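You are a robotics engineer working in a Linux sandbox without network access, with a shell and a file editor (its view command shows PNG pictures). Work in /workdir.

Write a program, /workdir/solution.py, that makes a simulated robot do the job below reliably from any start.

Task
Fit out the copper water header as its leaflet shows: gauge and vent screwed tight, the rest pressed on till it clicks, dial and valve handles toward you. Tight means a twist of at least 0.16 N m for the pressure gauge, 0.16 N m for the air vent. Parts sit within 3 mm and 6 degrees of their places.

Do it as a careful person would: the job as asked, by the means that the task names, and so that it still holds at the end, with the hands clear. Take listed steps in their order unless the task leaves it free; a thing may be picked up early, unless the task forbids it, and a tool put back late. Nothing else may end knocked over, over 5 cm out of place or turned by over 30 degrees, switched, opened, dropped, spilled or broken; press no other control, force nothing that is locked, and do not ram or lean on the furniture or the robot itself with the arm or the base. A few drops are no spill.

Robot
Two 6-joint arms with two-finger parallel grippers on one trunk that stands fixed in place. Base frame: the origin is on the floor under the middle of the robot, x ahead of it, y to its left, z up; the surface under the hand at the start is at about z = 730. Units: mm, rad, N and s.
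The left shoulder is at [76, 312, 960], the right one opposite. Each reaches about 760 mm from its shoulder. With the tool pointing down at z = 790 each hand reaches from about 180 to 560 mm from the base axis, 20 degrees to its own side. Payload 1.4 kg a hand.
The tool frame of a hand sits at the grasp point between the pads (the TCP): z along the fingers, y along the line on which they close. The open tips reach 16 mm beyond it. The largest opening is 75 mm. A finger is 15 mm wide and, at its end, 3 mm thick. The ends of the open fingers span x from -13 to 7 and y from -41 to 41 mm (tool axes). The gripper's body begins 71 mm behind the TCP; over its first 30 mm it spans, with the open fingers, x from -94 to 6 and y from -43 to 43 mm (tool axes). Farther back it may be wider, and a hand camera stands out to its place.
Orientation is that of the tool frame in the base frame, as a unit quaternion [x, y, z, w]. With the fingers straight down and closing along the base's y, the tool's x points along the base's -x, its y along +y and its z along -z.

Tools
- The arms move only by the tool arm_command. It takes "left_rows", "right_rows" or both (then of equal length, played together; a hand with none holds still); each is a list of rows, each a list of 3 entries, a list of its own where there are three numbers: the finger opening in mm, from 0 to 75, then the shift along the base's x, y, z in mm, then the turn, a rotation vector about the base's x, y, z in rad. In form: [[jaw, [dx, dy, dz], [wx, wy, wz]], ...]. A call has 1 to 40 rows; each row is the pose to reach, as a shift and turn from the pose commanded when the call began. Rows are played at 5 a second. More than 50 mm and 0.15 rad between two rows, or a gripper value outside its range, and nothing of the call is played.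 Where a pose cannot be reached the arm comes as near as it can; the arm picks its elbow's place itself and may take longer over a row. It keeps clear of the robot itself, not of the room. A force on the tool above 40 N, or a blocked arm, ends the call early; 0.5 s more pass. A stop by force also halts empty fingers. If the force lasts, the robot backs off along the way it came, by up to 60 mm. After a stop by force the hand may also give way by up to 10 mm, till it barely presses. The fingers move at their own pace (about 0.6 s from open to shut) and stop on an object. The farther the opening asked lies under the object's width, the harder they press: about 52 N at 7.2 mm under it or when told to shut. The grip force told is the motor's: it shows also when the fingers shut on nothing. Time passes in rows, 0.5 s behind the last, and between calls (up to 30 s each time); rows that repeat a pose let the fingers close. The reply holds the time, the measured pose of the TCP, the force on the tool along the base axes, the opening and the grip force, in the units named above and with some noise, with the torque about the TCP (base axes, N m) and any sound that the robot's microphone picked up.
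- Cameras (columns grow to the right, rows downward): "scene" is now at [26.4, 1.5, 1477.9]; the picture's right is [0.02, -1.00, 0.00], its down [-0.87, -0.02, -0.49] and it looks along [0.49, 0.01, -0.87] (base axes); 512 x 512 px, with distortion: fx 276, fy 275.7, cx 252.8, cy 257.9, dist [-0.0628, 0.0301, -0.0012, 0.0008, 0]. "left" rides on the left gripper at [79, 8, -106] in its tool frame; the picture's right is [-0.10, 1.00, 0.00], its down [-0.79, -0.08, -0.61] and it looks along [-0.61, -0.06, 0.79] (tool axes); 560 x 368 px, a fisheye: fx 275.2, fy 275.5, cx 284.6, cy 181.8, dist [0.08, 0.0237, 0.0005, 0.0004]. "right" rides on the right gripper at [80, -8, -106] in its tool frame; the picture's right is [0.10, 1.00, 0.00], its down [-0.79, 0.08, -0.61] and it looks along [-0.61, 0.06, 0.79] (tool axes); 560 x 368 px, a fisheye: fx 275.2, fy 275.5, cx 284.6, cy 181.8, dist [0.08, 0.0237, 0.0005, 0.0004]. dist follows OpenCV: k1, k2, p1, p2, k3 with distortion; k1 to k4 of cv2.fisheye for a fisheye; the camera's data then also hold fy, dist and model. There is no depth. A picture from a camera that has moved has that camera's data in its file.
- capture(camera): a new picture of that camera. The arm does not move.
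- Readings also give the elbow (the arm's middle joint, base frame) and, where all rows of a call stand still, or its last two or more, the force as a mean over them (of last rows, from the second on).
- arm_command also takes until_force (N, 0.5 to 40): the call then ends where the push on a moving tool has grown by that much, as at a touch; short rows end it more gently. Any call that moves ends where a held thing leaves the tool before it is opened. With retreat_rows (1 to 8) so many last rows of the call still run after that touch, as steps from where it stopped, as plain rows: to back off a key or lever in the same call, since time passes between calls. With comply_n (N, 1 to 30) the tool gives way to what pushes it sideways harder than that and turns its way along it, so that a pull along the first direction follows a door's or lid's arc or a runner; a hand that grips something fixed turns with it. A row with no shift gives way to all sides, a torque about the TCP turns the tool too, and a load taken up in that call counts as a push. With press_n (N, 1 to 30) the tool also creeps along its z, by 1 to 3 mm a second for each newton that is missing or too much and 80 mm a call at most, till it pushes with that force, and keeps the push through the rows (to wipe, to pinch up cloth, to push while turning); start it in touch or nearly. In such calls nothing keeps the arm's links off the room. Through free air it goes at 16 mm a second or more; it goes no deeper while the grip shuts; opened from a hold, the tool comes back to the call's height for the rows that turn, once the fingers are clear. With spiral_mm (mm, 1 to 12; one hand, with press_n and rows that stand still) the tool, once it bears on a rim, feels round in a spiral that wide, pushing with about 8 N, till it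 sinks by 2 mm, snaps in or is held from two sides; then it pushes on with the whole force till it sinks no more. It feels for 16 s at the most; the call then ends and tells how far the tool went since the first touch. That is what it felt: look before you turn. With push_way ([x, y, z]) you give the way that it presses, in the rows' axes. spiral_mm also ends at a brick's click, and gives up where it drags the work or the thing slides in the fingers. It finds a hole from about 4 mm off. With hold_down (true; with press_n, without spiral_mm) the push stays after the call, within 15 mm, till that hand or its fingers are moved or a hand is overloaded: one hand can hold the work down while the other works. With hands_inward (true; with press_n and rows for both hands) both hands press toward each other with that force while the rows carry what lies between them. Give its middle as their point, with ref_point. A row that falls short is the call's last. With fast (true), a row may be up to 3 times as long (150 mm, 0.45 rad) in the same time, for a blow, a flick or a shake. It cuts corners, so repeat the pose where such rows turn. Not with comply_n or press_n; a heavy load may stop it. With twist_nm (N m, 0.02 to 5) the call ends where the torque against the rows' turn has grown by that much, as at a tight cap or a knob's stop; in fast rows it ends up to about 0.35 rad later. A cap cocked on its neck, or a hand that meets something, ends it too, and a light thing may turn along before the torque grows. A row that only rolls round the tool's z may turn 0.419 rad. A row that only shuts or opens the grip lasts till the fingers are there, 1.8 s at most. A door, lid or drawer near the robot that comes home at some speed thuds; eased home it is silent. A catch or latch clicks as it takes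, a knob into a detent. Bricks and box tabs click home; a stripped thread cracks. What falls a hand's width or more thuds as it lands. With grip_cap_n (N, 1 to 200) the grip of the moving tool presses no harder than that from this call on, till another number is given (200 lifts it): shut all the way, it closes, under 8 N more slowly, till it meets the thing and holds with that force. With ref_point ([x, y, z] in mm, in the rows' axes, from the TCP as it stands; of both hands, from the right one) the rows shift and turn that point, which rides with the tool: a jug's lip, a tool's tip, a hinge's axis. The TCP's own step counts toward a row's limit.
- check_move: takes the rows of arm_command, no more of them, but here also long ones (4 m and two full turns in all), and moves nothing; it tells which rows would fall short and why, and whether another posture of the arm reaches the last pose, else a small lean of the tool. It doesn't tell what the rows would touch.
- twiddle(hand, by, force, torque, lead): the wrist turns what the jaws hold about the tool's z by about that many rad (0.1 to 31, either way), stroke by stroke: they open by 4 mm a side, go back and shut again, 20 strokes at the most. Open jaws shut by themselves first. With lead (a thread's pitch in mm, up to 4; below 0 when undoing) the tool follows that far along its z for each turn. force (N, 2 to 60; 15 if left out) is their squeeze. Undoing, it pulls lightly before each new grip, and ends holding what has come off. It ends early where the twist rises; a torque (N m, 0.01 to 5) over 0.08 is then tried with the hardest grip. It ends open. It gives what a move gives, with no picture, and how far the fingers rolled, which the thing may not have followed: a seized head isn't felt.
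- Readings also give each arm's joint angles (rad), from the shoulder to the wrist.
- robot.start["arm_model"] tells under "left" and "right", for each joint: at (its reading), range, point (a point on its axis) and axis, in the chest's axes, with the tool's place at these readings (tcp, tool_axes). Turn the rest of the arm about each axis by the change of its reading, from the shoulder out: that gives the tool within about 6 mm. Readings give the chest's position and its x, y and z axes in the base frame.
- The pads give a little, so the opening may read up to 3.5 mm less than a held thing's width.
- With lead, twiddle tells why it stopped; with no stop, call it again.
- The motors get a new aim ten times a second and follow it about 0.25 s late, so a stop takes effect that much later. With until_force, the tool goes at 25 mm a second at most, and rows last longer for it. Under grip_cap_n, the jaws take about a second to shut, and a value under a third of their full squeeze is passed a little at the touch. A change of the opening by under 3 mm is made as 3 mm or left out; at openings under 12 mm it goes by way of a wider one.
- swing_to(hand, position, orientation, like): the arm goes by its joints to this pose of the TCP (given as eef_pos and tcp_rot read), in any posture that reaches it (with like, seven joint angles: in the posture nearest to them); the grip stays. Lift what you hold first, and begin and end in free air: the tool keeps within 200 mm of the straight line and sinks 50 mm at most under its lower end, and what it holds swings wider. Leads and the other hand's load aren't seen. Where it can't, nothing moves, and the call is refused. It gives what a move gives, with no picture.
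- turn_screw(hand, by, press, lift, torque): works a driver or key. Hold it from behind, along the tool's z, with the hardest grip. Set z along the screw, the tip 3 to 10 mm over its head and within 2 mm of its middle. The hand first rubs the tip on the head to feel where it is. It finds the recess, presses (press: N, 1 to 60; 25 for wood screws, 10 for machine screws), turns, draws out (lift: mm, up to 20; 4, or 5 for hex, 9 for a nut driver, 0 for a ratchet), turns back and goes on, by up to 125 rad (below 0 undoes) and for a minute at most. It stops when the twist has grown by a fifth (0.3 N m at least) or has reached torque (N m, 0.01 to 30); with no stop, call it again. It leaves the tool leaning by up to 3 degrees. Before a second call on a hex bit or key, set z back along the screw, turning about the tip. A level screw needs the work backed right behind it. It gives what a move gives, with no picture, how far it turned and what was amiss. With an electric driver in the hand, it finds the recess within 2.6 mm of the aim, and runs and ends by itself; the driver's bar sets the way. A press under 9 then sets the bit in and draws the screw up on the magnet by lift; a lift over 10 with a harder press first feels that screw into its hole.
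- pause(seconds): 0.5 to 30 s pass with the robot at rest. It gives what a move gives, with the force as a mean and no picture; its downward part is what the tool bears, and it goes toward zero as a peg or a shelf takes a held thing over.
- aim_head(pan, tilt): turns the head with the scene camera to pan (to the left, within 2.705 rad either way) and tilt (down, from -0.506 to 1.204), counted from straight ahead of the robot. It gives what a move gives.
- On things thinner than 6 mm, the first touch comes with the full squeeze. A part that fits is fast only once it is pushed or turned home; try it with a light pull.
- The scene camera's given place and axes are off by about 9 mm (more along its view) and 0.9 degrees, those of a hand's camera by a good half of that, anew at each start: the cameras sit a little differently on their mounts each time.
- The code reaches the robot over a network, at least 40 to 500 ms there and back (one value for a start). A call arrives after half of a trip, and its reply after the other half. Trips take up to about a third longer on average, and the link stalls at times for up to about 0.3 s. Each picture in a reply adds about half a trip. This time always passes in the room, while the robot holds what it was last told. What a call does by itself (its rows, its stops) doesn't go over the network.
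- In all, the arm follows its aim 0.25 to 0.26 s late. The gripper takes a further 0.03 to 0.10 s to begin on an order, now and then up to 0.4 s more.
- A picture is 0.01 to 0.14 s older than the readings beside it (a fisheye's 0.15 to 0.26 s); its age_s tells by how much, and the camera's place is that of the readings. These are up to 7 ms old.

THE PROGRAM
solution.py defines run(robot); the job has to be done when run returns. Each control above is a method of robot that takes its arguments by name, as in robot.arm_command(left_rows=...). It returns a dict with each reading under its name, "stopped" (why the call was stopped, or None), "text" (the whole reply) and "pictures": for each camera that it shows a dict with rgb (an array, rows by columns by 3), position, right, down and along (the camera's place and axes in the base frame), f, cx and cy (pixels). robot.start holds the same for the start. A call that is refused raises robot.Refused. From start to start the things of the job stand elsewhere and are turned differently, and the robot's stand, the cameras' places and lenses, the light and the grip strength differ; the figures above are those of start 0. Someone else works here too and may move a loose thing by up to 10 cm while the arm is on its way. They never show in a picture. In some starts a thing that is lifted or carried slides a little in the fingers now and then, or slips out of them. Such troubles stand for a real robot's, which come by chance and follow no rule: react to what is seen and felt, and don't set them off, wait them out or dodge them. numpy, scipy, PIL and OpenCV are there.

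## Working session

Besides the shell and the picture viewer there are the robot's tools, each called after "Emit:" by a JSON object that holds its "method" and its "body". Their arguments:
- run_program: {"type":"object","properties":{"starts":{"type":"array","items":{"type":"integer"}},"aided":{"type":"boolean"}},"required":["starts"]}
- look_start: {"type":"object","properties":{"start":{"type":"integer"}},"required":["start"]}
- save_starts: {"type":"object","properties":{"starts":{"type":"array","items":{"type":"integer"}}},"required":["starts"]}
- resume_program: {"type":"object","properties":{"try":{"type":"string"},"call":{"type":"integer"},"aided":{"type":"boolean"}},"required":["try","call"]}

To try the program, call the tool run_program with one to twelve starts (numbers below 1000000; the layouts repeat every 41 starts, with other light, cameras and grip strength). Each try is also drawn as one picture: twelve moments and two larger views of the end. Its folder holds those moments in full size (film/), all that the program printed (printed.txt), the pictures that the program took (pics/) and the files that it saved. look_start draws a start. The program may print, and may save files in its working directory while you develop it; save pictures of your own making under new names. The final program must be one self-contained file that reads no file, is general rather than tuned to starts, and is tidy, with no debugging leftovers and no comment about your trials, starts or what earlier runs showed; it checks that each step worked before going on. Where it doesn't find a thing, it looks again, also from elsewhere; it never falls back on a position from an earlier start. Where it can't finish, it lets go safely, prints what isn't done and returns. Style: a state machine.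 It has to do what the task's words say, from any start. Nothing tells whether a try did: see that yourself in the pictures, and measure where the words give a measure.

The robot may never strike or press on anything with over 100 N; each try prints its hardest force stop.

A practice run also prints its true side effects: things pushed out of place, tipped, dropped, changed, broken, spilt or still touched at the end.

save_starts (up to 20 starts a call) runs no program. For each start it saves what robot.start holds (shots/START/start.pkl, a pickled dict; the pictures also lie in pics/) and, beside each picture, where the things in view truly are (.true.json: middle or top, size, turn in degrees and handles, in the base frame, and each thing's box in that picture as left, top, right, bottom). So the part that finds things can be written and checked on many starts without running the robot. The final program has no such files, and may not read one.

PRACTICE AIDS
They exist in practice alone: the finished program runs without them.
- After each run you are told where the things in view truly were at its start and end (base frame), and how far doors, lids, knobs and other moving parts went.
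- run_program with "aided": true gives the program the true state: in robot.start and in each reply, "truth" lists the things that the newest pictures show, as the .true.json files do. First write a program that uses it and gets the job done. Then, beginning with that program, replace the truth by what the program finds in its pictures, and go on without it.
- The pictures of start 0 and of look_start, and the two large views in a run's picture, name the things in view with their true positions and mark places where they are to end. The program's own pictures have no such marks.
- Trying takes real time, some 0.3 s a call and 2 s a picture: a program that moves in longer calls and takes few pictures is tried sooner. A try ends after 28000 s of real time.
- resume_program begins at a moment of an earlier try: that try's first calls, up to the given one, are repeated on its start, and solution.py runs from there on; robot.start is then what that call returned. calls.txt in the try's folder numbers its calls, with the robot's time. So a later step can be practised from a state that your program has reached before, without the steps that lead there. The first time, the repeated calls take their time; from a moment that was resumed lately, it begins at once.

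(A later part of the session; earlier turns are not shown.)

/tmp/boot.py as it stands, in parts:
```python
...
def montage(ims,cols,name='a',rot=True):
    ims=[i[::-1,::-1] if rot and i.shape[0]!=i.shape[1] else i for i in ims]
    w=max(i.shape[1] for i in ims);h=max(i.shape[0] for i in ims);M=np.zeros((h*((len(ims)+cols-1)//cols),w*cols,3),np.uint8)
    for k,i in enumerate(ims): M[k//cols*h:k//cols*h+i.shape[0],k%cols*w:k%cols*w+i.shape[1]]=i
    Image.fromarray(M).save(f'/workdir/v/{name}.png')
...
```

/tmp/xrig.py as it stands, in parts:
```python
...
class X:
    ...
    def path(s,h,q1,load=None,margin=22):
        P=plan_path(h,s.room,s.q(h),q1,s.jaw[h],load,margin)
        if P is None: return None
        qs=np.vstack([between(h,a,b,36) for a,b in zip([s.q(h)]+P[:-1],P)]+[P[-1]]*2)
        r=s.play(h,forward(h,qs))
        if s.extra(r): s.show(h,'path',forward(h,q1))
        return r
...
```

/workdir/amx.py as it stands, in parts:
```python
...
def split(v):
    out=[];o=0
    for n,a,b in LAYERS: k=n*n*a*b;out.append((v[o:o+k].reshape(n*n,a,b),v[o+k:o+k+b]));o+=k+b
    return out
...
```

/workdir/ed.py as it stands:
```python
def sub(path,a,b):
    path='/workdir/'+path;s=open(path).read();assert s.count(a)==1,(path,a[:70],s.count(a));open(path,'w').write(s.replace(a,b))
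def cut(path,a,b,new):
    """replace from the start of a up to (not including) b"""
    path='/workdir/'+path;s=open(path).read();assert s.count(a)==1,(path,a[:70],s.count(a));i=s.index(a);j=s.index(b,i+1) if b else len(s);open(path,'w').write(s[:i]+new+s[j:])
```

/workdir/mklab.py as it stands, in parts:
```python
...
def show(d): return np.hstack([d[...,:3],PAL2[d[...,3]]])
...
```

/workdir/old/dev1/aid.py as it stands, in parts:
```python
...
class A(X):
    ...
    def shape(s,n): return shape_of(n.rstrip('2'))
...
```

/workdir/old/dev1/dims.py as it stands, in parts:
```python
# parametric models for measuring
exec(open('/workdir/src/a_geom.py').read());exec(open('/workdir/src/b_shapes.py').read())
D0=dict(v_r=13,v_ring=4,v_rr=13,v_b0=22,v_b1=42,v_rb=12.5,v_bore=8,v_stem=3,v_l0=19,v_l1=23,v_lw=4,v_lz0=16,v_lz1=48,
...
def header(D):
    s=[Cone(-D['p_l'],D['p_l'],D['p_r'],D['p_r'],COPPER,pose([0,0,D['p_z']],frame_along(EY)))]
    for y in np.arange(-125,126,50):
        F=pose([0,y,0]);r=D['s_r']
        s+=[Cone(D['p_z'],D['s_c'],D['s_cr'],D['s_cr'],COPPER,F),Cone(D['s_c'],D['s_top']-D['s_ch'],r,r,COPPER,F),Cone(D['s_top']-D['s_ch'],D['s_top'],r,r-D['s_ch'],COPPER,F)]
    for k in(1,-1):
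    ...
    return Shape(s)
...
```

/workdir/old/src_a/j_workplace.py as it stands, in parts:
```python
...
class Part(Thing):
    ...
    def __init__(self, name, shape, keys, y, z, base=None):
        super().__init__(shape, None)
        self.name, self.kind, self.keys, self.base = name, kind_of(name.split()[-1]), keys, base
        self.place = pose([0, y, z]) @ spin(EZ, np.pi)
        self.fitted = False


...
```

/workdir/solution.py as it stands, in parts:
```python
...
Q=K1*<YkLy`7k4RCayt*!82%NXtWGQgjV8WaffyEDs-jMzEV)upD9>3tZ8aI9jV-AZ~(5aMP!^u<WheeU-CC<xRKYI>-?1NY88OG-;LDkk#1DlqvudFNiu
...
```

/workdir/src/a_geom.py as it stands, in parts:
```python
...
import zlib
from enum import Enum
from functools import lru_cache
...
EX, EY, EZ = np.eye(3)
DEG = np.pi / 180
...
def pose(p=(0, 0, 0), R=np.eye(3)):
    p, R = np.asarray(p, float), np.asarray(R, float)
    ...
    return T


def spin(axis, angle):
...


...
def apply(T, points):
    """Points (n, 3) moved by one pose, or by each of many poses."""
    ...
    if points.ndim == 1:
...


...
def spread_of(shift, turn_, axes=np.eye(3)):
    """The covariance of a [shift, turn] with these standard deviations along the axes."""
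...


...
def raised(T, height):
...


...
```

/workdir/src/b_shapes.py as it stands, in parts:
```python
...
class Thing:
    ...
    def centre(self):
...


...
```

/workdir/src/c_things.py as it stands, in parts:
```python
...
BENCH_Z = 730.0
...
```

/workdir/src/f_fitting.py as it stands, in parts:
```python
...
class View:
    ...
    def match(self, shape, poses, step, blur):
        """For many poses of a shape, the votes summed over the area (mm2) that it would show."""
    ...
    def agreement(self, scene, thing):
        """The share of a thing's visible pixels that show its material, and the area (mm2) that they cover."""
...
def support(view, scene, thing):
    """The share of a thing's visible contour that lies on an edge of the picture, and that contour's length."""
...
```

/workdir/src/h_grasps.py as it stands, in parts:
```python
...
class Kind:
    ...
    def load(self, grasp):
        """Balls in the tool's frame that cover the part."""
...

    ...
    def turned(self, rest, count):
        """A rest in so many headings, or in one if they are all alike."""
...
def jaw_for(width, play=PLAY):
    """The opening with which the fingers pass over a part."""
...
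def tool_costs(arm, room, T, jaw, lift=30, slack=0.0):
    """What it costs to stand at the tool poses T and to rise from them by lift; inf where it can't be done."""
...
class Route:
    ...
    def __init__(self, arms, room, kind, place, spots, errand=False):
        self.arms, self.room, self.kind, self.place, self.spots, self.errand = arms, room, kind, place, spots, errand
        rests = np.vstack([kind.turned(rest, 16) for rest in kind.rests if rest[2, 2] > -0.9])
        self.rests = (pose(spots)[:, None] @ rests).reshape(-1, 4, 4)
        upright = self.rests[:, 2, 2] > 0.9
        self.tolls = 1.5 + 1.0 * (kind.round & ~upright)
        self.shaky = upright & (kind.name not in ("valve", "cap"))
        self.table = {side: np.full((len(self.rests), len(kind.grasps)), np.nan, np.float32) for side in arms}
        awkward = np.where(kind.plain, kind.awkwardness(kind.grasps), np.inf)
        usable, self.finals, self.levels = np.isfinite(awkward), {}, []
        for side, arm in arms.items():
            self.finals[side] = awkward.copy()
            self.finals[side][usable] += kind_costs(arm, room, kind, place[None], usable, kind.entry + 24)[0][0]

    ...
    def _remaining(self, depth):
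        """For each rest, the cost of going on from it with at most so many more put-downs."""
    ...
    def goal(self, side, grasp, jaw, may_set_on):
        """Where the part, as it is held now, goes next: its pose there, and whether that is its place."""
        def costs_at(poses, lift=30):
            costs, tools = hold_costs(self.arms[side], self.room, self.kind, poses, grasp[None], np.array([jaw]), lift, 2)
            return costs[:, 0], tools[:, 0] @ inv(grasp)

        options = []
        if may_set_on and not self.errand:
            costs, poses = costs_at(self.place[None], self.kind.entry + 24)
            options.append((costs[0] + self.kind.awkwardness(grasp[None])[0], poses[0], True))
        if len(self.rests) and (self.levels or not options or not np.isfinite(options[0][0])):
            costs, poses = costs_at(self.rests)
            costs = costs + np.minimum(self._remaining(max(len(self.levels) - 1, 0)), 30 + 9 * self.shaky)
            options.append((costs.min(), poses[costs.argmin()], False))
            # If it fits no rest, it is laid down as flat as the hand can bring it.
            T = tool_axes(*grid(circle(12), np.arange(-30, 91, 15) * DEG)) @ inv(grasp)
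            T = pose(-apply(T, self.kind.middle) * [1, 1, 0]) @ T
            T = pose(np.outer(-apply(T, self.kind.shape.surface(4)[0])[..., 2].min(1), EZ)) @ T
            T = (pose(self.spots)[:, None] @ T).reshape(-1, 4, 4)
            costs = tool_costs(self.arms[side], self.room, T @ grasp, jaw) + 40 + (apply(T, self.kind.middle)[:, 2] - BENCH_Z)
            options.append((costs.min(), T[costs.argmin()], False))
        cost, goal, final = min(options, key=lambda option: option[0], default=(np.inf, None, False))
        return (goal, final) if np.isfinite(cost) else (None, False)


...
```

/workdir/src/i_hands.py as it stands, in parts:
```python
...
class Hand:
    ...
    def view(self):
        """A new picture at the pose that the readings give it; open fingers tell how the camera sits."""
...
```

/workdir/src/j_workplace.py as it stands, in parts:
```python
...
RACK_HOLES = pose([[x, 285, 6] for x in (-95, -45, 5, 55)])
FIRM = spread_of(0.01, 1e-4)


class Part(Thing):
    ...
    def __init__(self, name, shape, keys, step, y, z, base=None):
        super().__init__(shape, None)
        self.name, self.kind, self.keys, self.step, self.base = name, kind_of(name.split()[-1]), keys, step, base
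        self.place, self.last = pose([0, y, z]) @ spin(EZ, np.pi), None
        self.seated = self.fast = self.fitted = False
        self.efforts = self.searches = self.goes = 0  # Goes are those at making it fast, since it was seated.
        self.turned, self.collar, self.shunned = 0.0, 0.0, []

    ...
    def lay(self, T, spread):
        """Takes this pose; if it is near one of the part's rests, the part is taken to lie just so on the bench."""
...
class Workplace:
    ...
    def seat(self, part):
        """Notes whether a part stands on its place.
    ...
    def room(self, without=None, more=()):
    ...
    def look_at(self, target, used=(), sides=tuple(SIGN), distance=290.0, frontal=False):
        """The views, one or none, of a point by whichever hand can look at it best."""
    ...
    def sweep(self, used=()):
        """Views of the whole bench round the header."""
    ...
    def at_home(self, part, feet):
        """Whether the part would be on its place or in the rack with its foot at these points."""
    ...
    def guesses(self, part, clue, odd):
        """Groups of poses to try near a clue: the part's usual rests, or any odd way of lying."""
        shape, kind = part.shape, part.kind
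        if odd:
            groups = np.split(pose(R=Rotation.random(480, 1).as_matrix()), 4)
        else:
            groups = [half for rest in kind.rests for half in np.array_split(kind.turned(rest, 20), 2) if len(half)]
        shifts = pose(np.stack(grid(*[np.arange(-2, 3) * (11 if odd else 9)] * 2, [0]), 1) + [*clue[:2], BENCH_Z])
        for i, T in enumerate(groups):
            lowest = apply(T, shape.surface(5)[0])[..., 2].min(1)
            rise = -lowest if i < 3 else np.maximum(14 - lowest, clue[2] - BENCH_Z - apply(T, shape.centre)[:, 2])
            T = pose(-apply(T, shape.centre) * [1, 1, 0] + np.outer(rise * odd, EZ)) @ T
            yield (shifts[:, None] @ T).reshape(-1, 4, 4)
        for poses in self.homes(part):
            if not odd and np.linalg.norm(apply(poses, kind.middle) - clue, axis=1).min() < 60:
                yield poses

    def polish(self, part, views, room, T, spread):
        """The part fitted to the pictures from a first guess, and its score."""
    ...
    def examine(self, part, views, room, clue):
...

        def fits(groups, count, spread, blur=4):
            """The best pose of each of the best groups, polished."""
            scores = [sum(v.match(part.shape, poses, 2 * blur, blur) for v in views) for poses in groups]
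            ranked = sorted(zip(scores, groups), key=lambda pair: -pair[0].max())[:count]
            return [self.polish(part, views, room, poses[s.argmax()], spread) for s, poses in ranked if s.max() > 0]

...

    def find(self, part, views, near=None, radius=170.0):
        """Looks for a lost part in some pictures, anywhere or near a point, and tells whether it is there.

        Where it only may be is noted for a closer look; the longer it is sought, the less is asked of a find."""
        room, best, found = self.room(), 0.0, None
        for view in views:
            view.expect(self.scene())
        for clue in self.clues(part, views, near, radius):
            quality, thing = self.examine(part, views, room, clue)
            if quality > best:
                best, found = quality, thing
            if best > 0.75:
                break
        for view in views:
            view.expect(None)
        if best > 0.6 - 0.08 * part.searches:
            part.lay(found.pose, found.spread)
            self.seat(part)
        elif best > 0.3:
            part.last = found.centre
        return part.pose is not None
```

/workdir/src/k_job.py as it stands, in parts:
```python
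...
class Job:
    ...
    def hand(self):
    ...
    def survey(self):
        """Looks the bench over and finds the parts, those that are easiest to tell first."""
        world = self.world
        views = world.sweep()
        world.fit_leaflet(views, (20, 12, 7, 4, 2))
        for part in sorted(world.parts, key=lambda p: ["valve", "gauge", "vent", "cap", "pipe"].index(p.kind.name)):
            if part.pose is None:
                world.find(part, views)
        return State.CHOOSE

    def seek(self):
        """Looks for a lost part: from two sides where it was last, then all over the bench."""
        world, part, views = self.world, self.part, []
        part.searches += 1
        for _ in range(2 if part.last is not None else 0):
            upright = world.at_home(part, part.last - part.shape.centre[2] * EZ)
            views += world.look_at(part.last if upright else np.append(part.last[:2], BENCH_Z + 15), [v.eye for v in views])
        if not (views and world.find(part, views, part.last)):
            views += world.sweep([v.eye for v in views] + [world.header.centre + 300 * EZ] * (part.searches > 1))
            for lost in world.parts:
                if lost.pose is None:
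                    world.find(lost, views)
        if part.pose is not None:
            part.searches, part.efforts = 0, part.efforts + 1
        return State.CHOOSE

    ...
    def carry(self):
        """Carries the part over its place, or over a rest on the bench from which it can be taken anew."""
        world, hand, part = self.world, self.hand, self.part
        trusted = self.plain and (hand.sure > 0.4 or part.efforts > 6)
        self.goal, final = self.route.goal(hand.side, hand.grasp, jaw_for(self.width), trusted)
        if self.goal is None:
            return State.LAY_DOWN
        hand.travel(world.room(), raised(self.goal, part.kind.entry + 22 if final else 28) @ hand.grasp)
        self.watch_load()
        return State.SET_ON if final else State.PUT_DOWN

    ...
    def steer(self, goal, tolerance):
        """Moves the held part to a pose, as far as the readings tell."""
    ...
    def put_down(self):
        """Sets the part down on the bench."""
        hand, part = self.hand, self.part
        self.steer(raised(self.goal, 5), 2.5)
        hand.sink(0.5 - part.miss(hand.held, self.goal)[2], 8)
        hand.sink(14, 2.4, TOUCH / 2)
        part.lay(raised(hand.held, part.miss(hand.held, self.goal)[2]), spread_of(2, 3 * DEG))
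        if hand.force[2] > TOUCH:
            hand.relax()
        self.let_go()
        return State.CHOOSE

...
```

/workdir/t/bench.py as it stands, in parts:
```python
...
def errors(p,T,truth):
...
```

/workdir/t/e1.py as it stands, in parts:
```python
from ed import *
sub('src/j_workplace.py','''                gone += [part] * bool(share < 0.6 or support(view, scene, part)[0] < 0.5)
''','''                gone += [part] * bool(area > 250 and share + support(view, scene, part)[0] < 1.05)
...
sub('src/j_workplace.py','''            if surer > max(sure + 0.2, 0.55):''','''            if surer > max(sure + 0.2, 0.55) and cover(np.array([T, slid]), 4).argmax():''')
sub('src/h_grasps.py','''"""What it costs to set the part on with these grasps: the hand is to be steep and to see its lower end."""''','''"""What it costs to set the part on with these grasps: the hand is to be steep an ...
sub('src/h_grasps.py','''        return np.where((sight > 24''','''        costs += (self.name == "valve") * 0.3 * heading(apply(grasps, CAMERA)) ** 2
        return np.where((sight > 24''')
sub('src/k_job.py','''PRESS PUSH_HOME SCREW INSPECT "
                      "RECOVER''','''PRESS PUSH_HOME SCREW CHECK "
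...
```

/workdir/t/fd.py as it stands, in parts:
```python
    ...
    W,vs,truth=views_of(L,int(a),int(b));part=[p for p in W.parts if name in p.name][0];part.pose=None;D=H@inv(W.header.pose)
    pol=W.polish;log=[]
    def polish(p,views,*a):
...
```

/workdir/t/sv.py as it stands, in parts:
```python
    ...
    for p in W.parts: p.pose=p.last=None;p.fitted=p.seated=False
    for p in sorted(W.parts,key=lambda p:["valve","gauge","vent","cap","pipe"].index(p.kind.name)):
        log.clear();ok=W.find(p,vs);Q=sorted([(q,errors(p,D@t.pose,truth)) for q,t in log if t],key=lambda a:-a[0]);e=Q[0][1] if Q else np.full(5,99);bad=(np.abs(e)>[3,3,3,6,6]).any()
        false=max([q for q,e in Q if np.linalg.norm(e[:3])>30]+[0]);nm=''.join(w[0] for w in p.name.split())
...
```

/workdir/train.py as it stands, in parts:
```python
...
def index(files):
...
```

View /workdir/v/a.png

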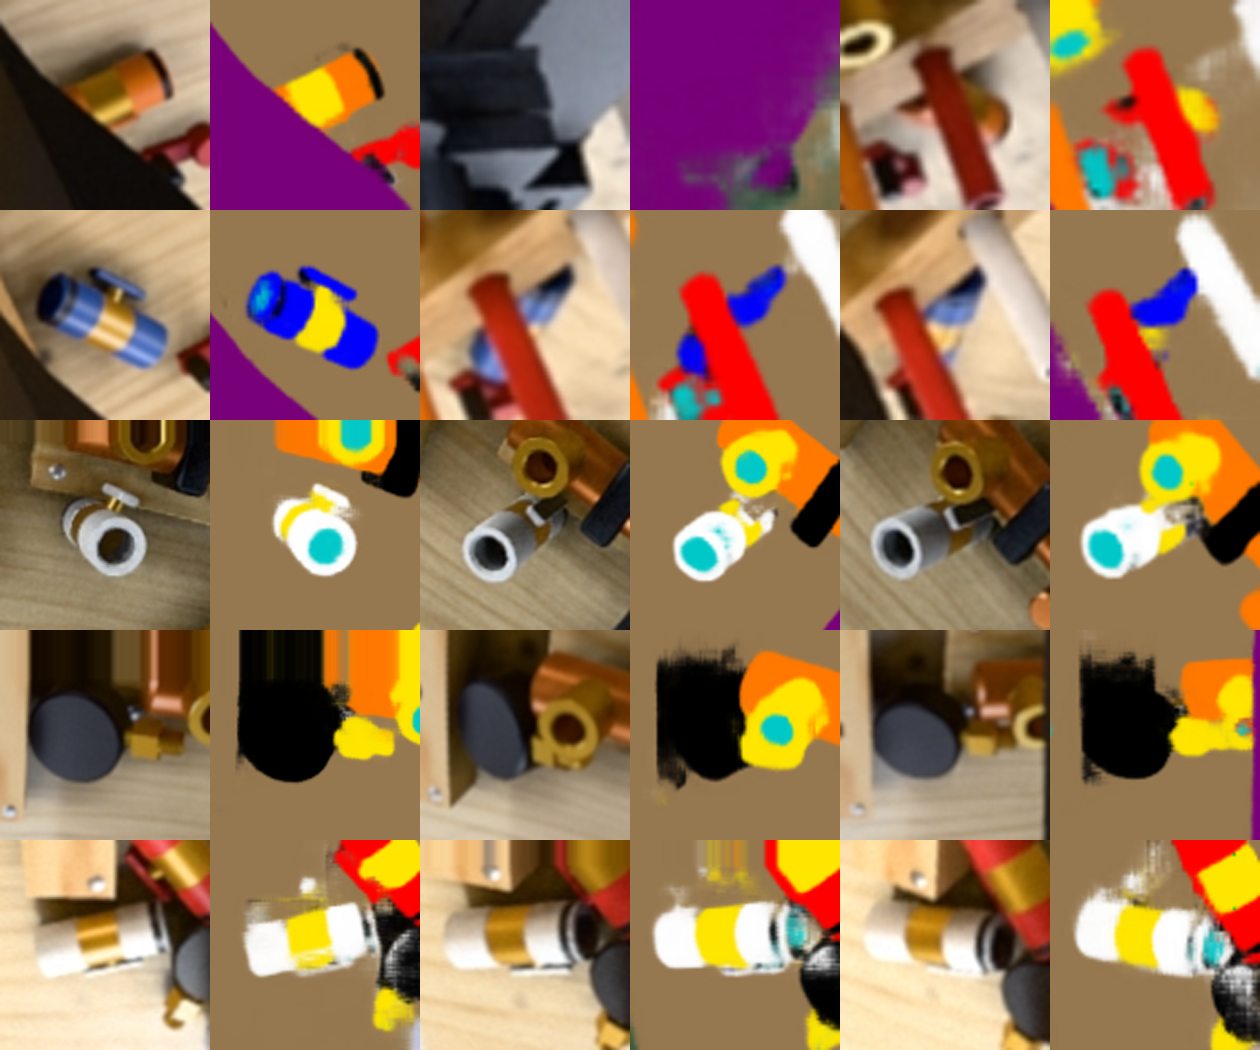

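```bash
cd /workdir; cat mklab.py | head -60; cat > t/lb.py <<'E'
from mklab import *
ims=[]
for f in sys.argv[1:]:
    if os.path.exists('data/'+f+'.npy'): ims.append(show(np.load('data/'+f+'.npy'))[::-1,::-1])
montage(ims,2,'a',False);print(ims[0].shape)
E
./py t/lb.py 045_start149_23 045_start149_21 045_start143_23 045_start126_23 045_start154_23 045_start146_17
```

```text
"""label maps (c1,c2,frac) for the pictures of fitted runs -> data/NAME.npy (H,W,6 uint8)"""
from lib import *
import glob
SETS=[[i] for i in range(11)]+[[COPPER],[WHITE],[OTHER,WOOD],[OTHER,PAPER],list(range(11)),[OTHER,WOOD,PAPER],[OTHER,ROBOT],[OTHER,WOOD,PAPER,ROBOT],[OTHER,WOOD,PAPER,BRASS,RED,BLUE,WHITE,BLACK,BORE]]
OW,OP,ANY,BG,ODARK,NONKIT,NEIGH=range(13,20)
KIT=Shape([box((-124,-16),(388,422),(0,18),NEIGH),box((46,104),(382,413),(0,34),NEIGH),box((-170,150),(455,830),(0,66),NEIGH),Block([[x,y,z] for x,z in((190,0),(338,270),(400,0)) for y in(365,800)],OP)])
BENCH=Shape([box((-218,190),(-346,864),(-1,0),WOOD),box((-228,520),(-356,880),(-40,-1),OW)])
FOOT=Shape([Block([[x,y,z] for x,z in((-3,0),(145,269),(150,269),(200,0)) for y in(-213,213)],BG)])
PL=Shape([box((-110,160),(-445,445),(780,868),ODARK)])
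def labels(rgb,v,scene,H,lf,arms=(),hand=False,parts=()):
    base=list(scene)+[Thing(BENCH,H),Thing(KIT,H),Thing(PL,np.eye(4))]
    inner=Thing(Shape([Block([[x+d,y,z] for x,z in((1,5),(142,261)) for y in(-207,207) for d in(0,1)],PAPER)]),lf@pose([-4,0,0]))
    sc=base+[inner,Thing(FOOT,lf)]
    px,depth,m,idx=v.render(sc);m=m.astype(np.int16);hs=hsv_shares(rgb);hsv=cv2.cvtColor(cv2.GaussianBlur(rgb,(0,0),1),cv2.COLOR_RGB2HSV)
    bg=np.where(cv2.dilate(hs[...,WOOD],np.ones((5,5)))>.3,OW,OTHER);bg=np.where(hsv[...,2]<70,ODARK,bg)
    def fill(m,bg,wood): m=np.where(m<0,bg,m);return np.where((m==OP)&wood,BG,m)
    wood=hs[...,WOOD]>.2
    e=(cv2.dilate(m,np.ones((3,3)))!=cv2.erode(m,np.ones((3,3))))&(cv2.dilate(((m>=ROBOT)&(m<13)).astype(np.uint8),np.ones((3,3)))>0)
    out=np.zeros(m.shape+(3,),np.uint8);out[...,0]=out[...,1]=fill(m,bg,wood);out[...,2]=255
    k=np.arange(13);sub=np.stack([(k+.5)/13-.5,((k*5)%13+.5)/13-.5],1);P=px[e]
    ms=v.cast(sc,v.rays((P[:,None]+sub).reshape(-1,2)))[1].reshape(len(P),13);ms=fill(ms,bg[e][:,None],wood[e][:,None])
    cnt=(ms[...,None]==np.arange(20)).sum(1);o=np.argsort(-cnt,1)[:,:2];c=np.take_along_axis(cnt,o,1)
    out[e]=np.column_stack([o,255*c[:,0]/c.sum(1)])
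    def put(mask,c): out[mask]=(c,c,255)
    for side,q in arms:
        F=links(side,q);B=[(F[-1],hand_balls(75))]*(not(hand==side))+[(F[i],b) for i,b in LINK_BALLS.items()]+[(F[0],np.array([[0,0,z,62.] for z in(-80,-30,20)])),(F[1],np.array([[0,0,65,50.]]))]
        R=v.rays(px[::2,::2]);hit=np.zeros(R.shape[:2],bool)
        for T,b in B:
            for c,r in zip(apply(T,b[:,:3])-v.eye,b[:,3]+14):
                if c@c>r*r+900: hit|=(R@c>np.sqrt(c@c-r*r))&(depth[::2,::2]>np.linalg.norm(c)-r)
        hit=np.repeat(np.repeat(hit,2,0),2,1)&(m!=ROBOT);kit=(m>ROBOT)&(m<13);put(hit&kit,ANY);put(hit&~kit,NONKIT)
    if hand:
        band=np.zeros(m.shape,bool);band[262:,55:510]=1;fing=(m==ROBOT);dark=(hsv[...,2]<75)&((hsv[...,1]<110)|(hsv[...,2]<30))
        d=(dark&band|fing).astype(np.uint8);d[325:,200:370]=1;n,lab=cv2.connectedComponents(cv2.morphologyEx(d,cv2.MORPH_CLOSE,np.ones((5,5))));body=(lab==lab[350,280])&band
        own=cv2.dilate(np.isin(idx,[sc.index(t) for t in parts]).astype(np.uint8),np.ones((5,5)))>0
        near=(cv2.dilate(body.astype(np.uint8),np.ones((15,15)))>0)&band&~fing;put(near,ANY)
        core=np.zeros(m.shape,bool);core[262:,150:420]=1;put((cv2.erode(body.astype(np.uint8),np.ones((3,3)))>0)&core&~fing&~own,ROBOT)
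    return out
PAL2=np.vstack([PAL,[[255,150,90],[0,255,255]],[[140,125,100],[140,150,140],[255,0,255],[120,170,120],[60,0,80],[0,80,80],[0,160,160]]]).astype(np.uint8)
def show(d): return np.hstack([d[...,:3],PAL2[d[...,3]]])
if __name__=='__main__':
  os.makedirs('data',exist_ok=True)
  for run in sys.argv[1:]:
    F=pickle.load(open(f'runs/{run}/fit.pkl','rb'));L=load(run);H=F['H'];scene=[Thing(HEADER,H),Thing(TIMBER,H)]+[Thing(shape_of(n),T) for n,T in zip(F['names'],F['poses'])];ims=[]
    for i,(p,C,err) in enumerate(zip(L['pics'],F['cams'],F['err'])):
        if err>.55: continue
        v=Cam(p,C);h=p['cam']
        if h!='scene': v.riders=[Thing(finger_shape(p['state'][h+'_grip_width']),inv(MS[h,F['st']]))]
        d=np.dstack([p['rgb'],labels(p['rgb'],v,scene,H,F['leaf'],[(s,qof(p['state'],s)) for s in SIGN],h!='scene' and h)]);np.save(f'data/{run}_{i}.npy',d)
        if i%8==1: ims.append(show(d)[100:468] if h=='scene' else show(d)[::-1,::-1])
    montage(ims[:4],1,'l',False)
(368, 1120, 3)
```

View /workdir/v/a.png

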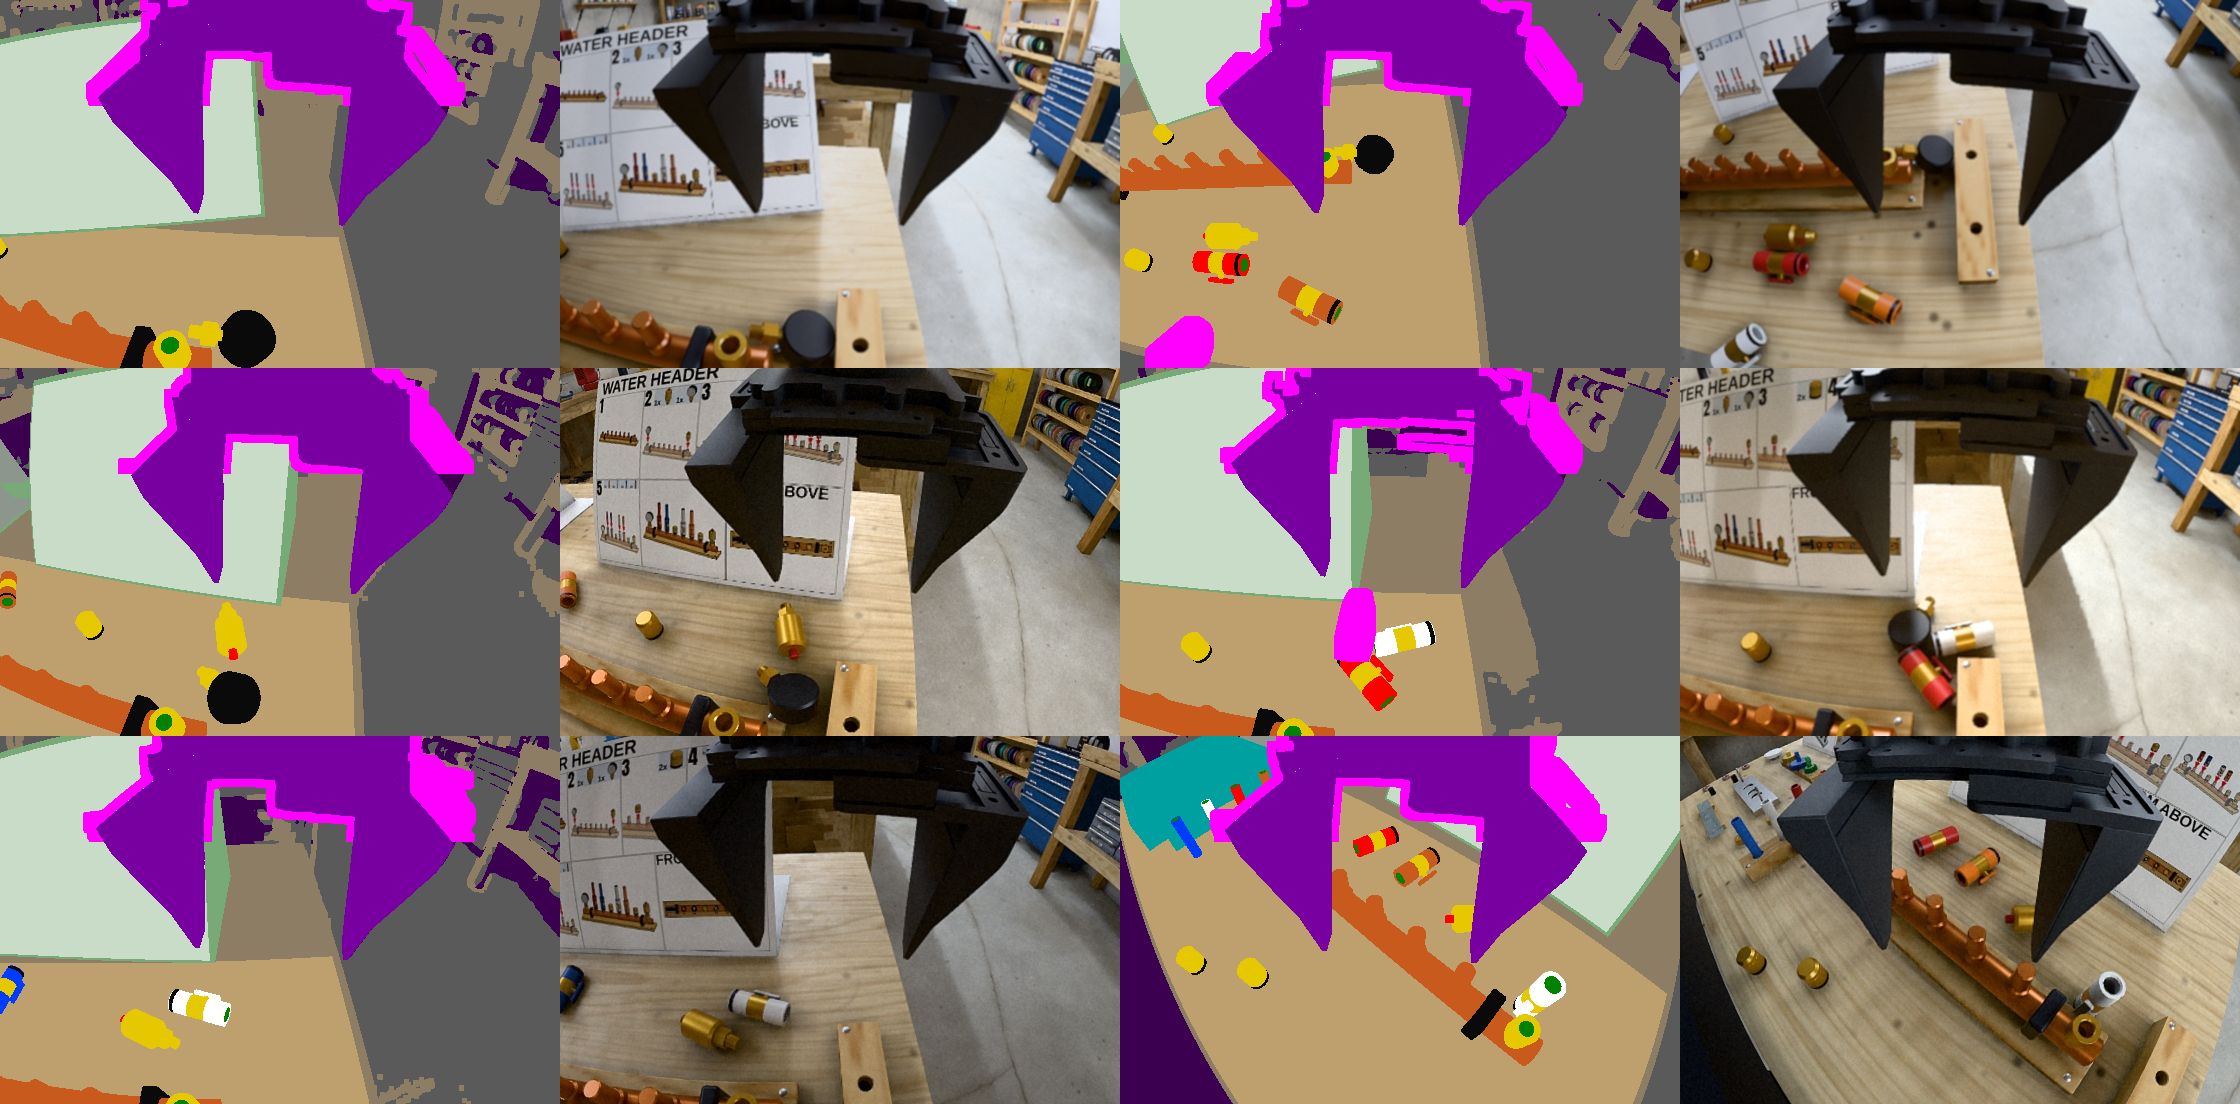

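```bash
cd /workdir; cat > /tmp/e.py <<'E'
from ed import *
f='src/j_workplace.py'
cut(f,'''        def fits(groups, count, spread, blur=4):''','''    def find(self, part, views, near''','''        def rated(T, spread):
            value, thing = self.polish(part, views, room, T, spread)
            edges = np.array([support(v, scene + [thing], thing) for v in views])
            faces = np.array([v.agreement(scene + [thing], thing) for v in views])
            quality = min(edges.prod(1).sum() / (edges[:, 1].sum() + 10), faces.prod(1).sum() / (faces[:, 1].sum() + 50))
            quality += 0.2 * self.at_home(part, thing.pose[:3, 3])
            return Fit(max(value, 1) * (quality + 0.3) * (1.06 if spread is flat else 1), quality, thing)

        def fits(groups, count, spread, blur=4):
            """The best pose of each of the best groups, polished."""
            scores = [sum(v.match(part.shape, poses, 2 * blur, blur) for v in views) for poses in groups]
            ranked = sorted(zip(scores, groups), key=lambda pair: -pair[0].max())[:count]
            return [rated(poses[s.argmax()], spread) for s, poses in ranked if s.max() > 0]

        def better(fit, others):
            return max([fit] + others, key=lambda f: f.merit)

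        fit = better(Fit(0.0, 0.0, None), fits(list(self.guesses(part, clue, False)), 4, flat) if views else [])
        if fit.thing and fit.quality < 0.85:
            fit = better(fit, [rated(fit.thing.pose, loose)] + fits(list(self.guesses(part, clue, True)), 4, loose))
            for _ in range(2 if fit.quality > 0.25 else 0):
                groups = np.array_split(fit.thing.pose @ part.kind.lookalikes, 2 if part.kind.round else 6)
                fit = better(fit, fits(groups, 4, loose, 2))
        return fit.quality, fit.thing

''')
sub(f,'''FIRM = spread_of(0.01, 1e-4)
''','''FIRM = spread_of(0.01, 1e-4)
Fit = namedtuple("Fit", "merit quality thing")
''')
sub(f,'''            part.lay(found.pose, found.spread)
            self.seat(part)
''','''            part.lay(found.pose, found.spread)
            for T in self.header.pose @ RACK_HOLES if part.base else ():
                if np.linalg.norm(part.centre - apply(T, part.kind.middle)) < 9 and part.pose[2, 2] > 0.98:
                    part.pose, part.spread = T, spread_of(1, DEG)
            self.seat(part)
''')
sub('src/a_geom.py','from enum import','from collections import namedtuple\nfrom enum import')
sub('src/k_job.py','''        for part in sorted(world.parts, key=lambda p: ["valve", "gauge", "vent", "cap", "pipe"].index(p.kind.name)):
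''','''        for part in 2 * sorted(world.parts, key=lambda p: ["valve", "pipe", "vent", "gauge", "cap"].index(p.kind.name)):
''')
sub('t/sv.py','''    for p in sorted(W.parts,key=lambda p:["valve","gauge","vent","cap","pipe"].index(p.kind.name)):
''','''    for p in 2*sorted(W.parts,key=lambda p:["valve","pipe","vent","gauge","cap"].index(p.kind.name)):
        if p.pose is not None: continue
''')
sub('t/sv.py',"e=Q[0][1] if Q else np.full(5,99);","e=errors(p,D@p.pose,truth) if ok else Q[0][1] if Q else np.full(5,99);")
E
PYTHONPATH=. ./py /tmp/e.py; head -18 src/a_geom.py; ./py t/sv.py 045_start137 045_start146 045_start154 045_start161 045_start149 045_start126
```

```text
import base64
import zlib
from collections import namedtuple
from enum import Enum
from functools import lru_cache

import cv2
import numpy as np
from scipy.linalg import block_diag
from scipy.spatial import ConvexHull
from scipy.spatial.transform import Rotation

# --------------------------------------------------------------------------
# Poses are 4 x 4 matrices; lengths are in mm and angles in rad.
# --------------------------------------------------------------------------

EX, EY, EZ = np.eye(3)
DEG = np.pi / 180
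137 43s LOST:ov 11[34,-62,50,-61,-40] wv 80 bv 79 rv 88 op 80 wp 93 bp 86 rp 85 av 95 LOST:pg 45[13,-18,3,26,-156] osc 89 isc 77 ov 84 LOST:pg 47[-1,-1,-2,11,88]
146 27s ov 85 wv 74 bv 70 rv 86 op 100 wp 102 bp 106 rp 102 av 88 pg 91 osc 90 isc 90
154 22s ov 86 wv 82 bv 85 rv 78 op 87 wp 95 bp 92 rp 87 av 92 pg 66 osc 91 isc 91
161 38s ov 82 wv 82 LOST:bv 51 rv 91 op 92 wp 90 bp 98 rp 94 av 90/39 pg 74 osc 91 isc 86 bv 66
149 53s ov 86 wv 71 bv 82 rv 88 op 89 wp 98 bp 91 rp 100 av 77/52 LOST:pg 59[-4,0,4,-4,-1] osc 92 isc 90 LOST:pg 59[-4,0,4,-4,-1]
126 47s ov 84 LOST:wv 56 bv 82 rv 79 op 98 wp 89 bp 87 rp 103 av 84/47 pg 78 osc 90 isc 89 LOST:wv 58
```

```bash
cd /workdir; cat > /tmp/e.py <<'E'
from ed import *
f='src/j_workplace.py'
sub(f,'''            groups = np.split(pose(R=Rotation.random(480, 1).as_matrix()), 4)
        else:
            groups = [half for rest in kind.rests for half in np.array_split(kind.turned(rest, 20), 2) if len(half)]
''','''            groups = np.split(pose(R=Rotation.random(960, 1).as_matrix()), 8)
        else:
            rests = [*kind.rests] + [ON_RIM] * (kind.name == "gauge")
            groups = [half for rest in rests for half in np.array_split(kind.turned(rest, 20), 2) if len(half)]
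''')
sub(f,"rise = -lowest if i < 3 else","rise = -lowest if i < 6 else")
sub(f,'''FIRM = spread_of(0.01, 1e-4)
''','''ON_RIM = pose([0, 0, 5.3]) @ spin(EY, 69 * DEG) @ spin(EZ, np.pi / 2)  # The gauge can stand on its rim and foot.
FIRM = spread_of(0.01, 1e-4)
''')
sub(f,"True)), 4, loose))","True)), 5, loose))")
E
PYTHONPATH=. ./py /tmp/e.py; ./py t/sv.py 045_start137 047_start219 047_start220 047_start225 047_start226 047_start223 046_start205 046_start206 046_start207  046_start211 046_start215
```

```text
137 40s LOST:ov 19[31,-66,22,-90,104] wv 80 bv 79 rv 88 op 80 wp 93 bp 86 rp 85 av 95 pg 87 osc 89 isc 86 ov 84
219 83s ov 64 wv 75 bv 85 rv 89 LOST:op 0[99,99,99,99,99] wp 70 bp 97 rp 84 av 92 pg 84 osc 86 isc 85 op 93
220 52s ov 88 wv 65 bv 85 rv 90 op 87 wp 86 bp 101 rp 101 av 95 pg 82 osc 92 isc 90
225 36s ov 85 wv 87 bv 82 rv 89 op 88 wp 89 bp 102 rp 95 av 92/31 pg 70 osc 91 isc 92
226 51s ov 89 wv 76 bv 89 rv 89 op 79 wp 90 bp 101 rp 107 av 90 pg 71[-1,4,-12,0,-3] osc 92 isc 83
223 51s ov 82 wv 75 bv 80 rv 81 op 80 wp 85 bp 102 rp 103 av 87/33 pg 90 osc 91 isc 90
205 32s ov 87 wv 82 bv 87 rv 87 op 83 wp 89 bp 94 rp 108 av 89 pg 79 osc 92 isc 93
206 46s ov 89 wv 90 bv 85 rv 90 LOST:op 0[99,99,99,99,99] LOST:wp 10[96,-364,-16,42,0] bp 99 rp 77 av 93 pg 88 osc 91 isc 86 op 90 wp 88
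207 66s ov 83 wv 87 bv 76 rv 83 op 92 wp 91 bp 110 rp 107 av 83 pg 78 osc 81 isc 89
Still running in the background as job /tmp/bash_jobs.1000/9928946af608 (pid 4760).
```

```bash
cd /workdir; cat /tmp/bash_jobs.1000/9928946af608/stdout | tail -2; cat > /tmp/e.py <<'E'
from ed import *
f='src/j_workplace.py'
sub(f,'''        elif best > 0.3:
            part.last = found.centre
''','''        part.suspect = found.centre if part.pose is None and best > 0.3 else None
''')
sub(f,'''        self.place, self.last = pose([0, y, z]) @ spin(EZ, np.pi), None
''','''        self.place = pose([0, y, z]) @ spin(EZ, np.pi)
        self.last = self.suspect = None  # Where it was seen last, and where a picture shows something like it.
''')
f='src/k_job.py'
cut(f,'''        """Looks for a lost part: from two sides where it was last''','''        if part.pose is not None:
            part.searches''','''        """Looks for a lost part: from two sides where it may be and where it was last, then all over the bench."""
        world, part, views = self.world, self.part, []
        part.searches += 1
        for point in [p for p in (part.suspect, part.last) if p is not None]:
            upright = world.at_home(part, point - part.shape.centre[2] * EZ)
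            for distance in (280.0, 210.0):
                views += world.look_at(point if upright else np.append(point[:2], BENCH_Z + 15),
                                       [view.eye for view in views], distance=distance)
            if world.find(part, views, point):
                break
        else:
            views += world.sweep([view.eye for view in views] + [world.header.centre + 300 * EZ] * (part.searches > 1))
            for lost in world.parts:
                if lost.pose is None:
                    world.find(lost, views)
''')
sub(f,'''        self.goal, final = self.route.goal(hand.side, hand.grasp, jaw_for(self.width), trusted)
''','''        self.route.room = world.room()
        self.goal, final = self.route.goal(hand.side, hand.grasp, jaw_for(self.width), trusted)
''')
sub(f,'''        hand, part = self.hand, self.part
        self.steer(raised(self.goal, 5), 2.5)
''','''        hand, part = self.hand, self.part
        self.route.tried.append(apply(self.goal, part.kind.middle))
        self.steer(raised(self.goal, 5), 2.5)
''')
f='src/h_grasps.py'
sub(f,'''        usable, self.finals, self.levels = np.isfinite(awkward), {}, []
''','''        usable, self.finals, self.levels, self.tried = np.isfinite(awkward), {}, [], []
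''')
sub(f,'''        options = []
        if may_set_on''','''        def balked(poses):
            """What it costs to come back to where the part couldn't be put down."""
            return sum(25 * (np.linalg.norm(apply(poses, self.kind.middle) - point, axis=1) < 45) for point in self.tried)

        options = []
        if may_set_on''')
sub(f,'''            costs = costs + np.minimum(self._remaining(max(len(self.levels) - 1, 0)), 30 + 9 * self.shaky)
''','''            costs = costs + balked(poses) + np.minimum(self._remaining(max(len(self.levels) - 1, 0)), 30 + 9 * self.shaky)
''')
sub(f,'''            costs = tool_costs(self.arms[side], self.room, T @ grasp, jaw) + 40 + (apply(T, self.kind.middle)[:, 2] - BENCH_Z)
''','''            height = apply(T, self.kind.middle)[:, 2] - BENCH_Z
            costs = tool_costs(self.arms[side], self.room, T @ grasp, jaw) + balked(T) + height + 40
''')
E
PYTHONPATH=. ./py /tmp/e.py; grep -n "def restore" -B22 -A18 rec.py; cat t/tl.py | head -30; ./py t/ev.py 045_start148 835 1000 | cut -c1-170 | head -70
```

```text
211 117s ov 82 LOST:wv 50 bv 68 rv 80 op 92 wp 96 bp 108 rp 91 av 75 LOST:pg 57[0,0,-4,6,1] osc 92 LOST:isc 56 LOST:wv 50 LOST:pg 57[0,0,-4,6,1] LOST:isc 56
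215 56s ov 87 wv 90 bv 85 rv 91 op 95 wp 95 bp 110 rp 112 av 90 pg 82 osc 91 isc 93
1-
2-
3-# ======== dev only ========
4-import pickle, os, time, sys, traceback
5-np.set_printoptions(precision=2, suppress=True, linewidth=170)
6-def snapshot(W):
7-    return dict(parts=[{k:list(v) if isinstance(v,list) else v for k,v in p.__dict__.items() if k not in ('shape','kind','base')} for p in W.parts],
8-                hands={s:dict(arm=(h.arm.error.copy(),h.arm.spread.copy()),fingers=(h.fingers.pose,h.fingers.spread),part=h.part and W.parts.index(h.part),
9-                              rest={k:v for k,v in h.__dict__.items() if k not in('robot','arm','fingers','part')}) for s,h in W.hands.items()},
10-                side=W.hand.side,header=W.header and W.header.pose, leaflet=W.leaflet and W.leaflet.pose)
11:def restore(W,S):
12-    for p,d in zip(W.parts,S['parts']): p.__dict__.update(d);p.goes=p.__dict__.pop('presses',p.goes)
13-    for s,h in W.hands.items():
14-        d=S['hands'][s];h.arm.error,h.arm.spread=(a.copy() for a in d['arm']);h.fingers.pose,h.fingers.spread=d['fingers'];h.part=None if d['part'] is None else W.parts[d['part']];h.__dict__.update(d['rest'])
15-    W.fixed=W.fixed[:1];W.hand=W.hands[S.get('side','left')]
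16-    if S['header'] is not None:
17-        W.header,W.leaflet=Thing(HEADER,S['header'],FIRM),Thing(LEAFLET,S['leaflet']);W.fixed+=[W.header,Thing(TIMBER,S['header']),W.leaflet]
18-def job_state(J):
19-    def enc(v):
20-        if isinstance(v,Part): return ('PART',J.world.parts.index(v))
21-        if isinstance(v,Hand): return ('HAND',v.side)
22-        if isinstance(v,list): return [enc(a) for a in v]
23-        if type(v).__name__=='State': return ('STATE',v.name)
24-        if isinstance(v,Route): return ('ROUTE',v.spots,v.errand)
25-        return v
26-    return {k:enc(v) for k,v in J.__dict__.items() if k not in('world','views')}
27-def job_restore(J,d):
28-    def dec(v):
29-        if isinstance(v,tuple) and v and isinstance(v[0],str) and v[0] in('PART','HAND','STATE'): return J.world.parts[v[1]] if v[0]=='PART' else J.world.hands[v[1]] if v[0]=='HAND' else State[v[1]]
"""timeline of a run: tl.py RUN [from to]"""
from lib import *
L=reclog(sys.argv[1]);lo,hi=(int(sys.argv[2]),int(sys.argv[3])) if len(sys.argv)>2 else (0,99999);out=[]
names=[p.name for p in kit()]
for e in L:
    if 'mark' in e and lo<=e['n']<=hi:
        j=e['job'];p=j['part'];nm=names[p[1]] if p else ''
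        if e['mark']=='PICK': out.append('\n'+nm+' '+j['plan'][0][0].upper()+('' if j['plain'] else 'm')+('e' if j['route'][2] else '')+':')
        if e['mark']=='SCREW': out.append('\n'+nm+':')
        out.append('%s[%d]'%(e['mark'],e['n']))
print(' '.join(out))
836 CARRY watch_load r sure 0.65 white pipe held 0.57 [ 0.67  0.22 -1.08] tilt 0.8/0.0 foot 148
839 SET_ON watch_load r sure 0.74 white pipe held 0.80 [ 0.35 -5.91  1.4 ] tilt 19.9/1.0 foot 127
842 RECOVER recover r sure 0.61 white pipe held 0.71 [-0.07 -6.34  0.78] tilt 19.5/1.0 foot 146
844 CARRY watch_load r sure 0.78 white pipe held 0.35 [-7.18 -1.43  0.28] tilt 1.2/18.0 foot 148
846 SET_ON watch_load r sure 0.79 white pipe held 0.41 [-7.28 -0.95  0.21] tilt 0.3/19.0 foot 128
848 SET_ON watch_load r sure 0.79 white pipe held 0.55 [-7.04 -0.98 -0.11] tilt 0.4/20.0 foot 129
869 PRESS let_go r sure 0.29 white pipe [-100.5    79.98    3.56] tilt 96.1/90.0 foot -1
873 PICK follow l sure 0.84 blue pipe [-0.75  2.44  0.94] tilt 0.3/0.0 foot 6
875 PICK follow l sure 0.84 blue pipe [-0.95  2.84  1.16] tilt 0.2/0.0 foot 6
880 PICK pick l sure 0.75 blue pipe held 0.83 [-1.07  2.91  1.17] tilt 0.1/0.0 foot 51
882 CARRY watch_load l sure 0.75 blue pipe held 0.60 [-0.8  -0.1   0.01] tilt 0.5/0.0 foot 147
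886 SET_ON watch_load l sure 0.74 blue pipe held 0.72 [0.08 0.2  0.62] tilt 0.2/0.0 foot 127
902 PRESS straighten l sure 0.75 blue pipe held 0.53 [ 0.18 -0.1   0.42] tilt 0.4/0.0 foot 102
905 PRESS let_go l sure 0.82 blue pipe [-0.51  0.04  0.23] tilt 0.8/0.0 foot 102
907 SEEK look_at l sure 0.68 white pipe LOST
911 SEEK look_at r sure 0.87 white pipe LOST
915 SEEK look_at l sure 0.89 white pipe LOST
917 SEEK look_at l sure 0.90 white pipe LOST
919 SEEK look_at l sure 0.89 white pipe LOST
921 SEEK look_at l sure 0.67 white pipe LOST
923 SEEK look_at l sure 0.68 white pipe LOST
927 SEEK look_at r sure 0.85 white pipe LOST
929 SEEK look_at r sure 0.90 white pipe LOST
931 SEEK look_at r sure 0.92 white pipe LOST
933 SEEK look_at r sure 0.87 white pipe LOST
935 SEEK look_at r sure 0.83 white pipe LOST
937 SEEK look_at r sure 0.89 white pipe LOST
941 SEEK look_at l sure 0.69 white pipe LOST
943 SEEK look_at l sure 0.83 white pipe LOST
945 SEEK look_at l sure 0.82 white pipe LOST
947 SEEK look_at l sure 0.85 white pipe LOST
949 SEEK look_at l sure 0.74 white pipe LOST
951 SEEK look_at l sure 0.56 white pipe LOST
955 SEEK look_at r sure 0.89 white pipe LOST
957 SEEK look_at r sure 0.91 white pipe LOST
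959 SEEK look_at r sure 0.90 white pipe LOST
961 SEEK look_at r sure 0.85 white pipe LOST
963 SEEK look_at r sure 0.86 white pipe LOST
965 SEEK look_at r sure 0.90 white pipe LOST
969 SEEK look_at l sure 0.69 white pipe LOST
971 SEEK look_at l sure 0.79 white pipe LOST
973 SEEK look_at l sure 0.87 white pipe LOST
975 SEEK look_at l sure 0.87 white pipe LOST
977 SEEK look_at l sure 0.71 white pipe LOST
979 SEEK look_at l sure 0.53 white pipe LOST
983 SEEK look_at r sure 0.87 white pipe LOST
985 SEEK look_at r sure 0.92 white pipe LOST
987 SEEK look_at r sure 0.94 white pipe LOST
989 SEEK look_at r sure 0.87 white pipe LOST
991 SEEK look_at r sure 0.84 white pipe LOST
995 PICK follow l sure 0.71 red pipe [ 0.55  0.49 -1.25] tilt 0.1/0.0 foot 6
997 PICK follow l sure 0.62 red pipe [ 1.45 -0.47 -1.97] tilt 0.3/0.0 foot 6
```

```bash
cd /workdir; sed -i 's/^    pol=W.polish;log=\[\]/    part.last=None;pol=W.polish;log=[]/' t/fd.py; ./py t/fd.py "045_start148:white pipe:905:938"; ./py t/gv.py "045_start148:white pipe:905:992" "047_start211:white valve:0:99" 2>&1 | tail -5; ./py t/gv.py "045_start148:white pipe:905:992" "046_start211:white valve:0:99" "046_start211:gauge:0:99"  "046_start211:stop cap:0:99" > /dev/null; tail -1 tr_m2.txt
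```

```text
045_start148:white pipe:905:938 found True 7s [-2.33 -3.35  2.77 -1.32  0.  ]
   val 271 err [-2.33 -3.35  2.77 -1.32  0.  ] edges [0.71 0.74 0.46] faces [0.79 0.8  0.59]
   val 269 err [-2.02 -2.46  2.51 -2.09  0.  ] edges [0.7  0.76 0.47] faces [0.79 0.81 0.58]
                                     ~~~~~~^^^^^
  File "/workdir/lib.py", line 79, in rundir
    def rundir(run): return sorted(glob.glob(f'/workdir/runs/{run}*'))[0] if not os.path.isdir(f'/workdir/runs/{run}') else f'/workdir/runs/{run}'
                            ~~~~~~~~~~~~~~~~~~~~~~~~~~~~~~~~~~~~~~~~~~^^^
IndexError: list index out of range
20953 0.87 0.1372 0.0829 [16 162 46 91 108 121 78 42 31 70 29 0 0 33]
```

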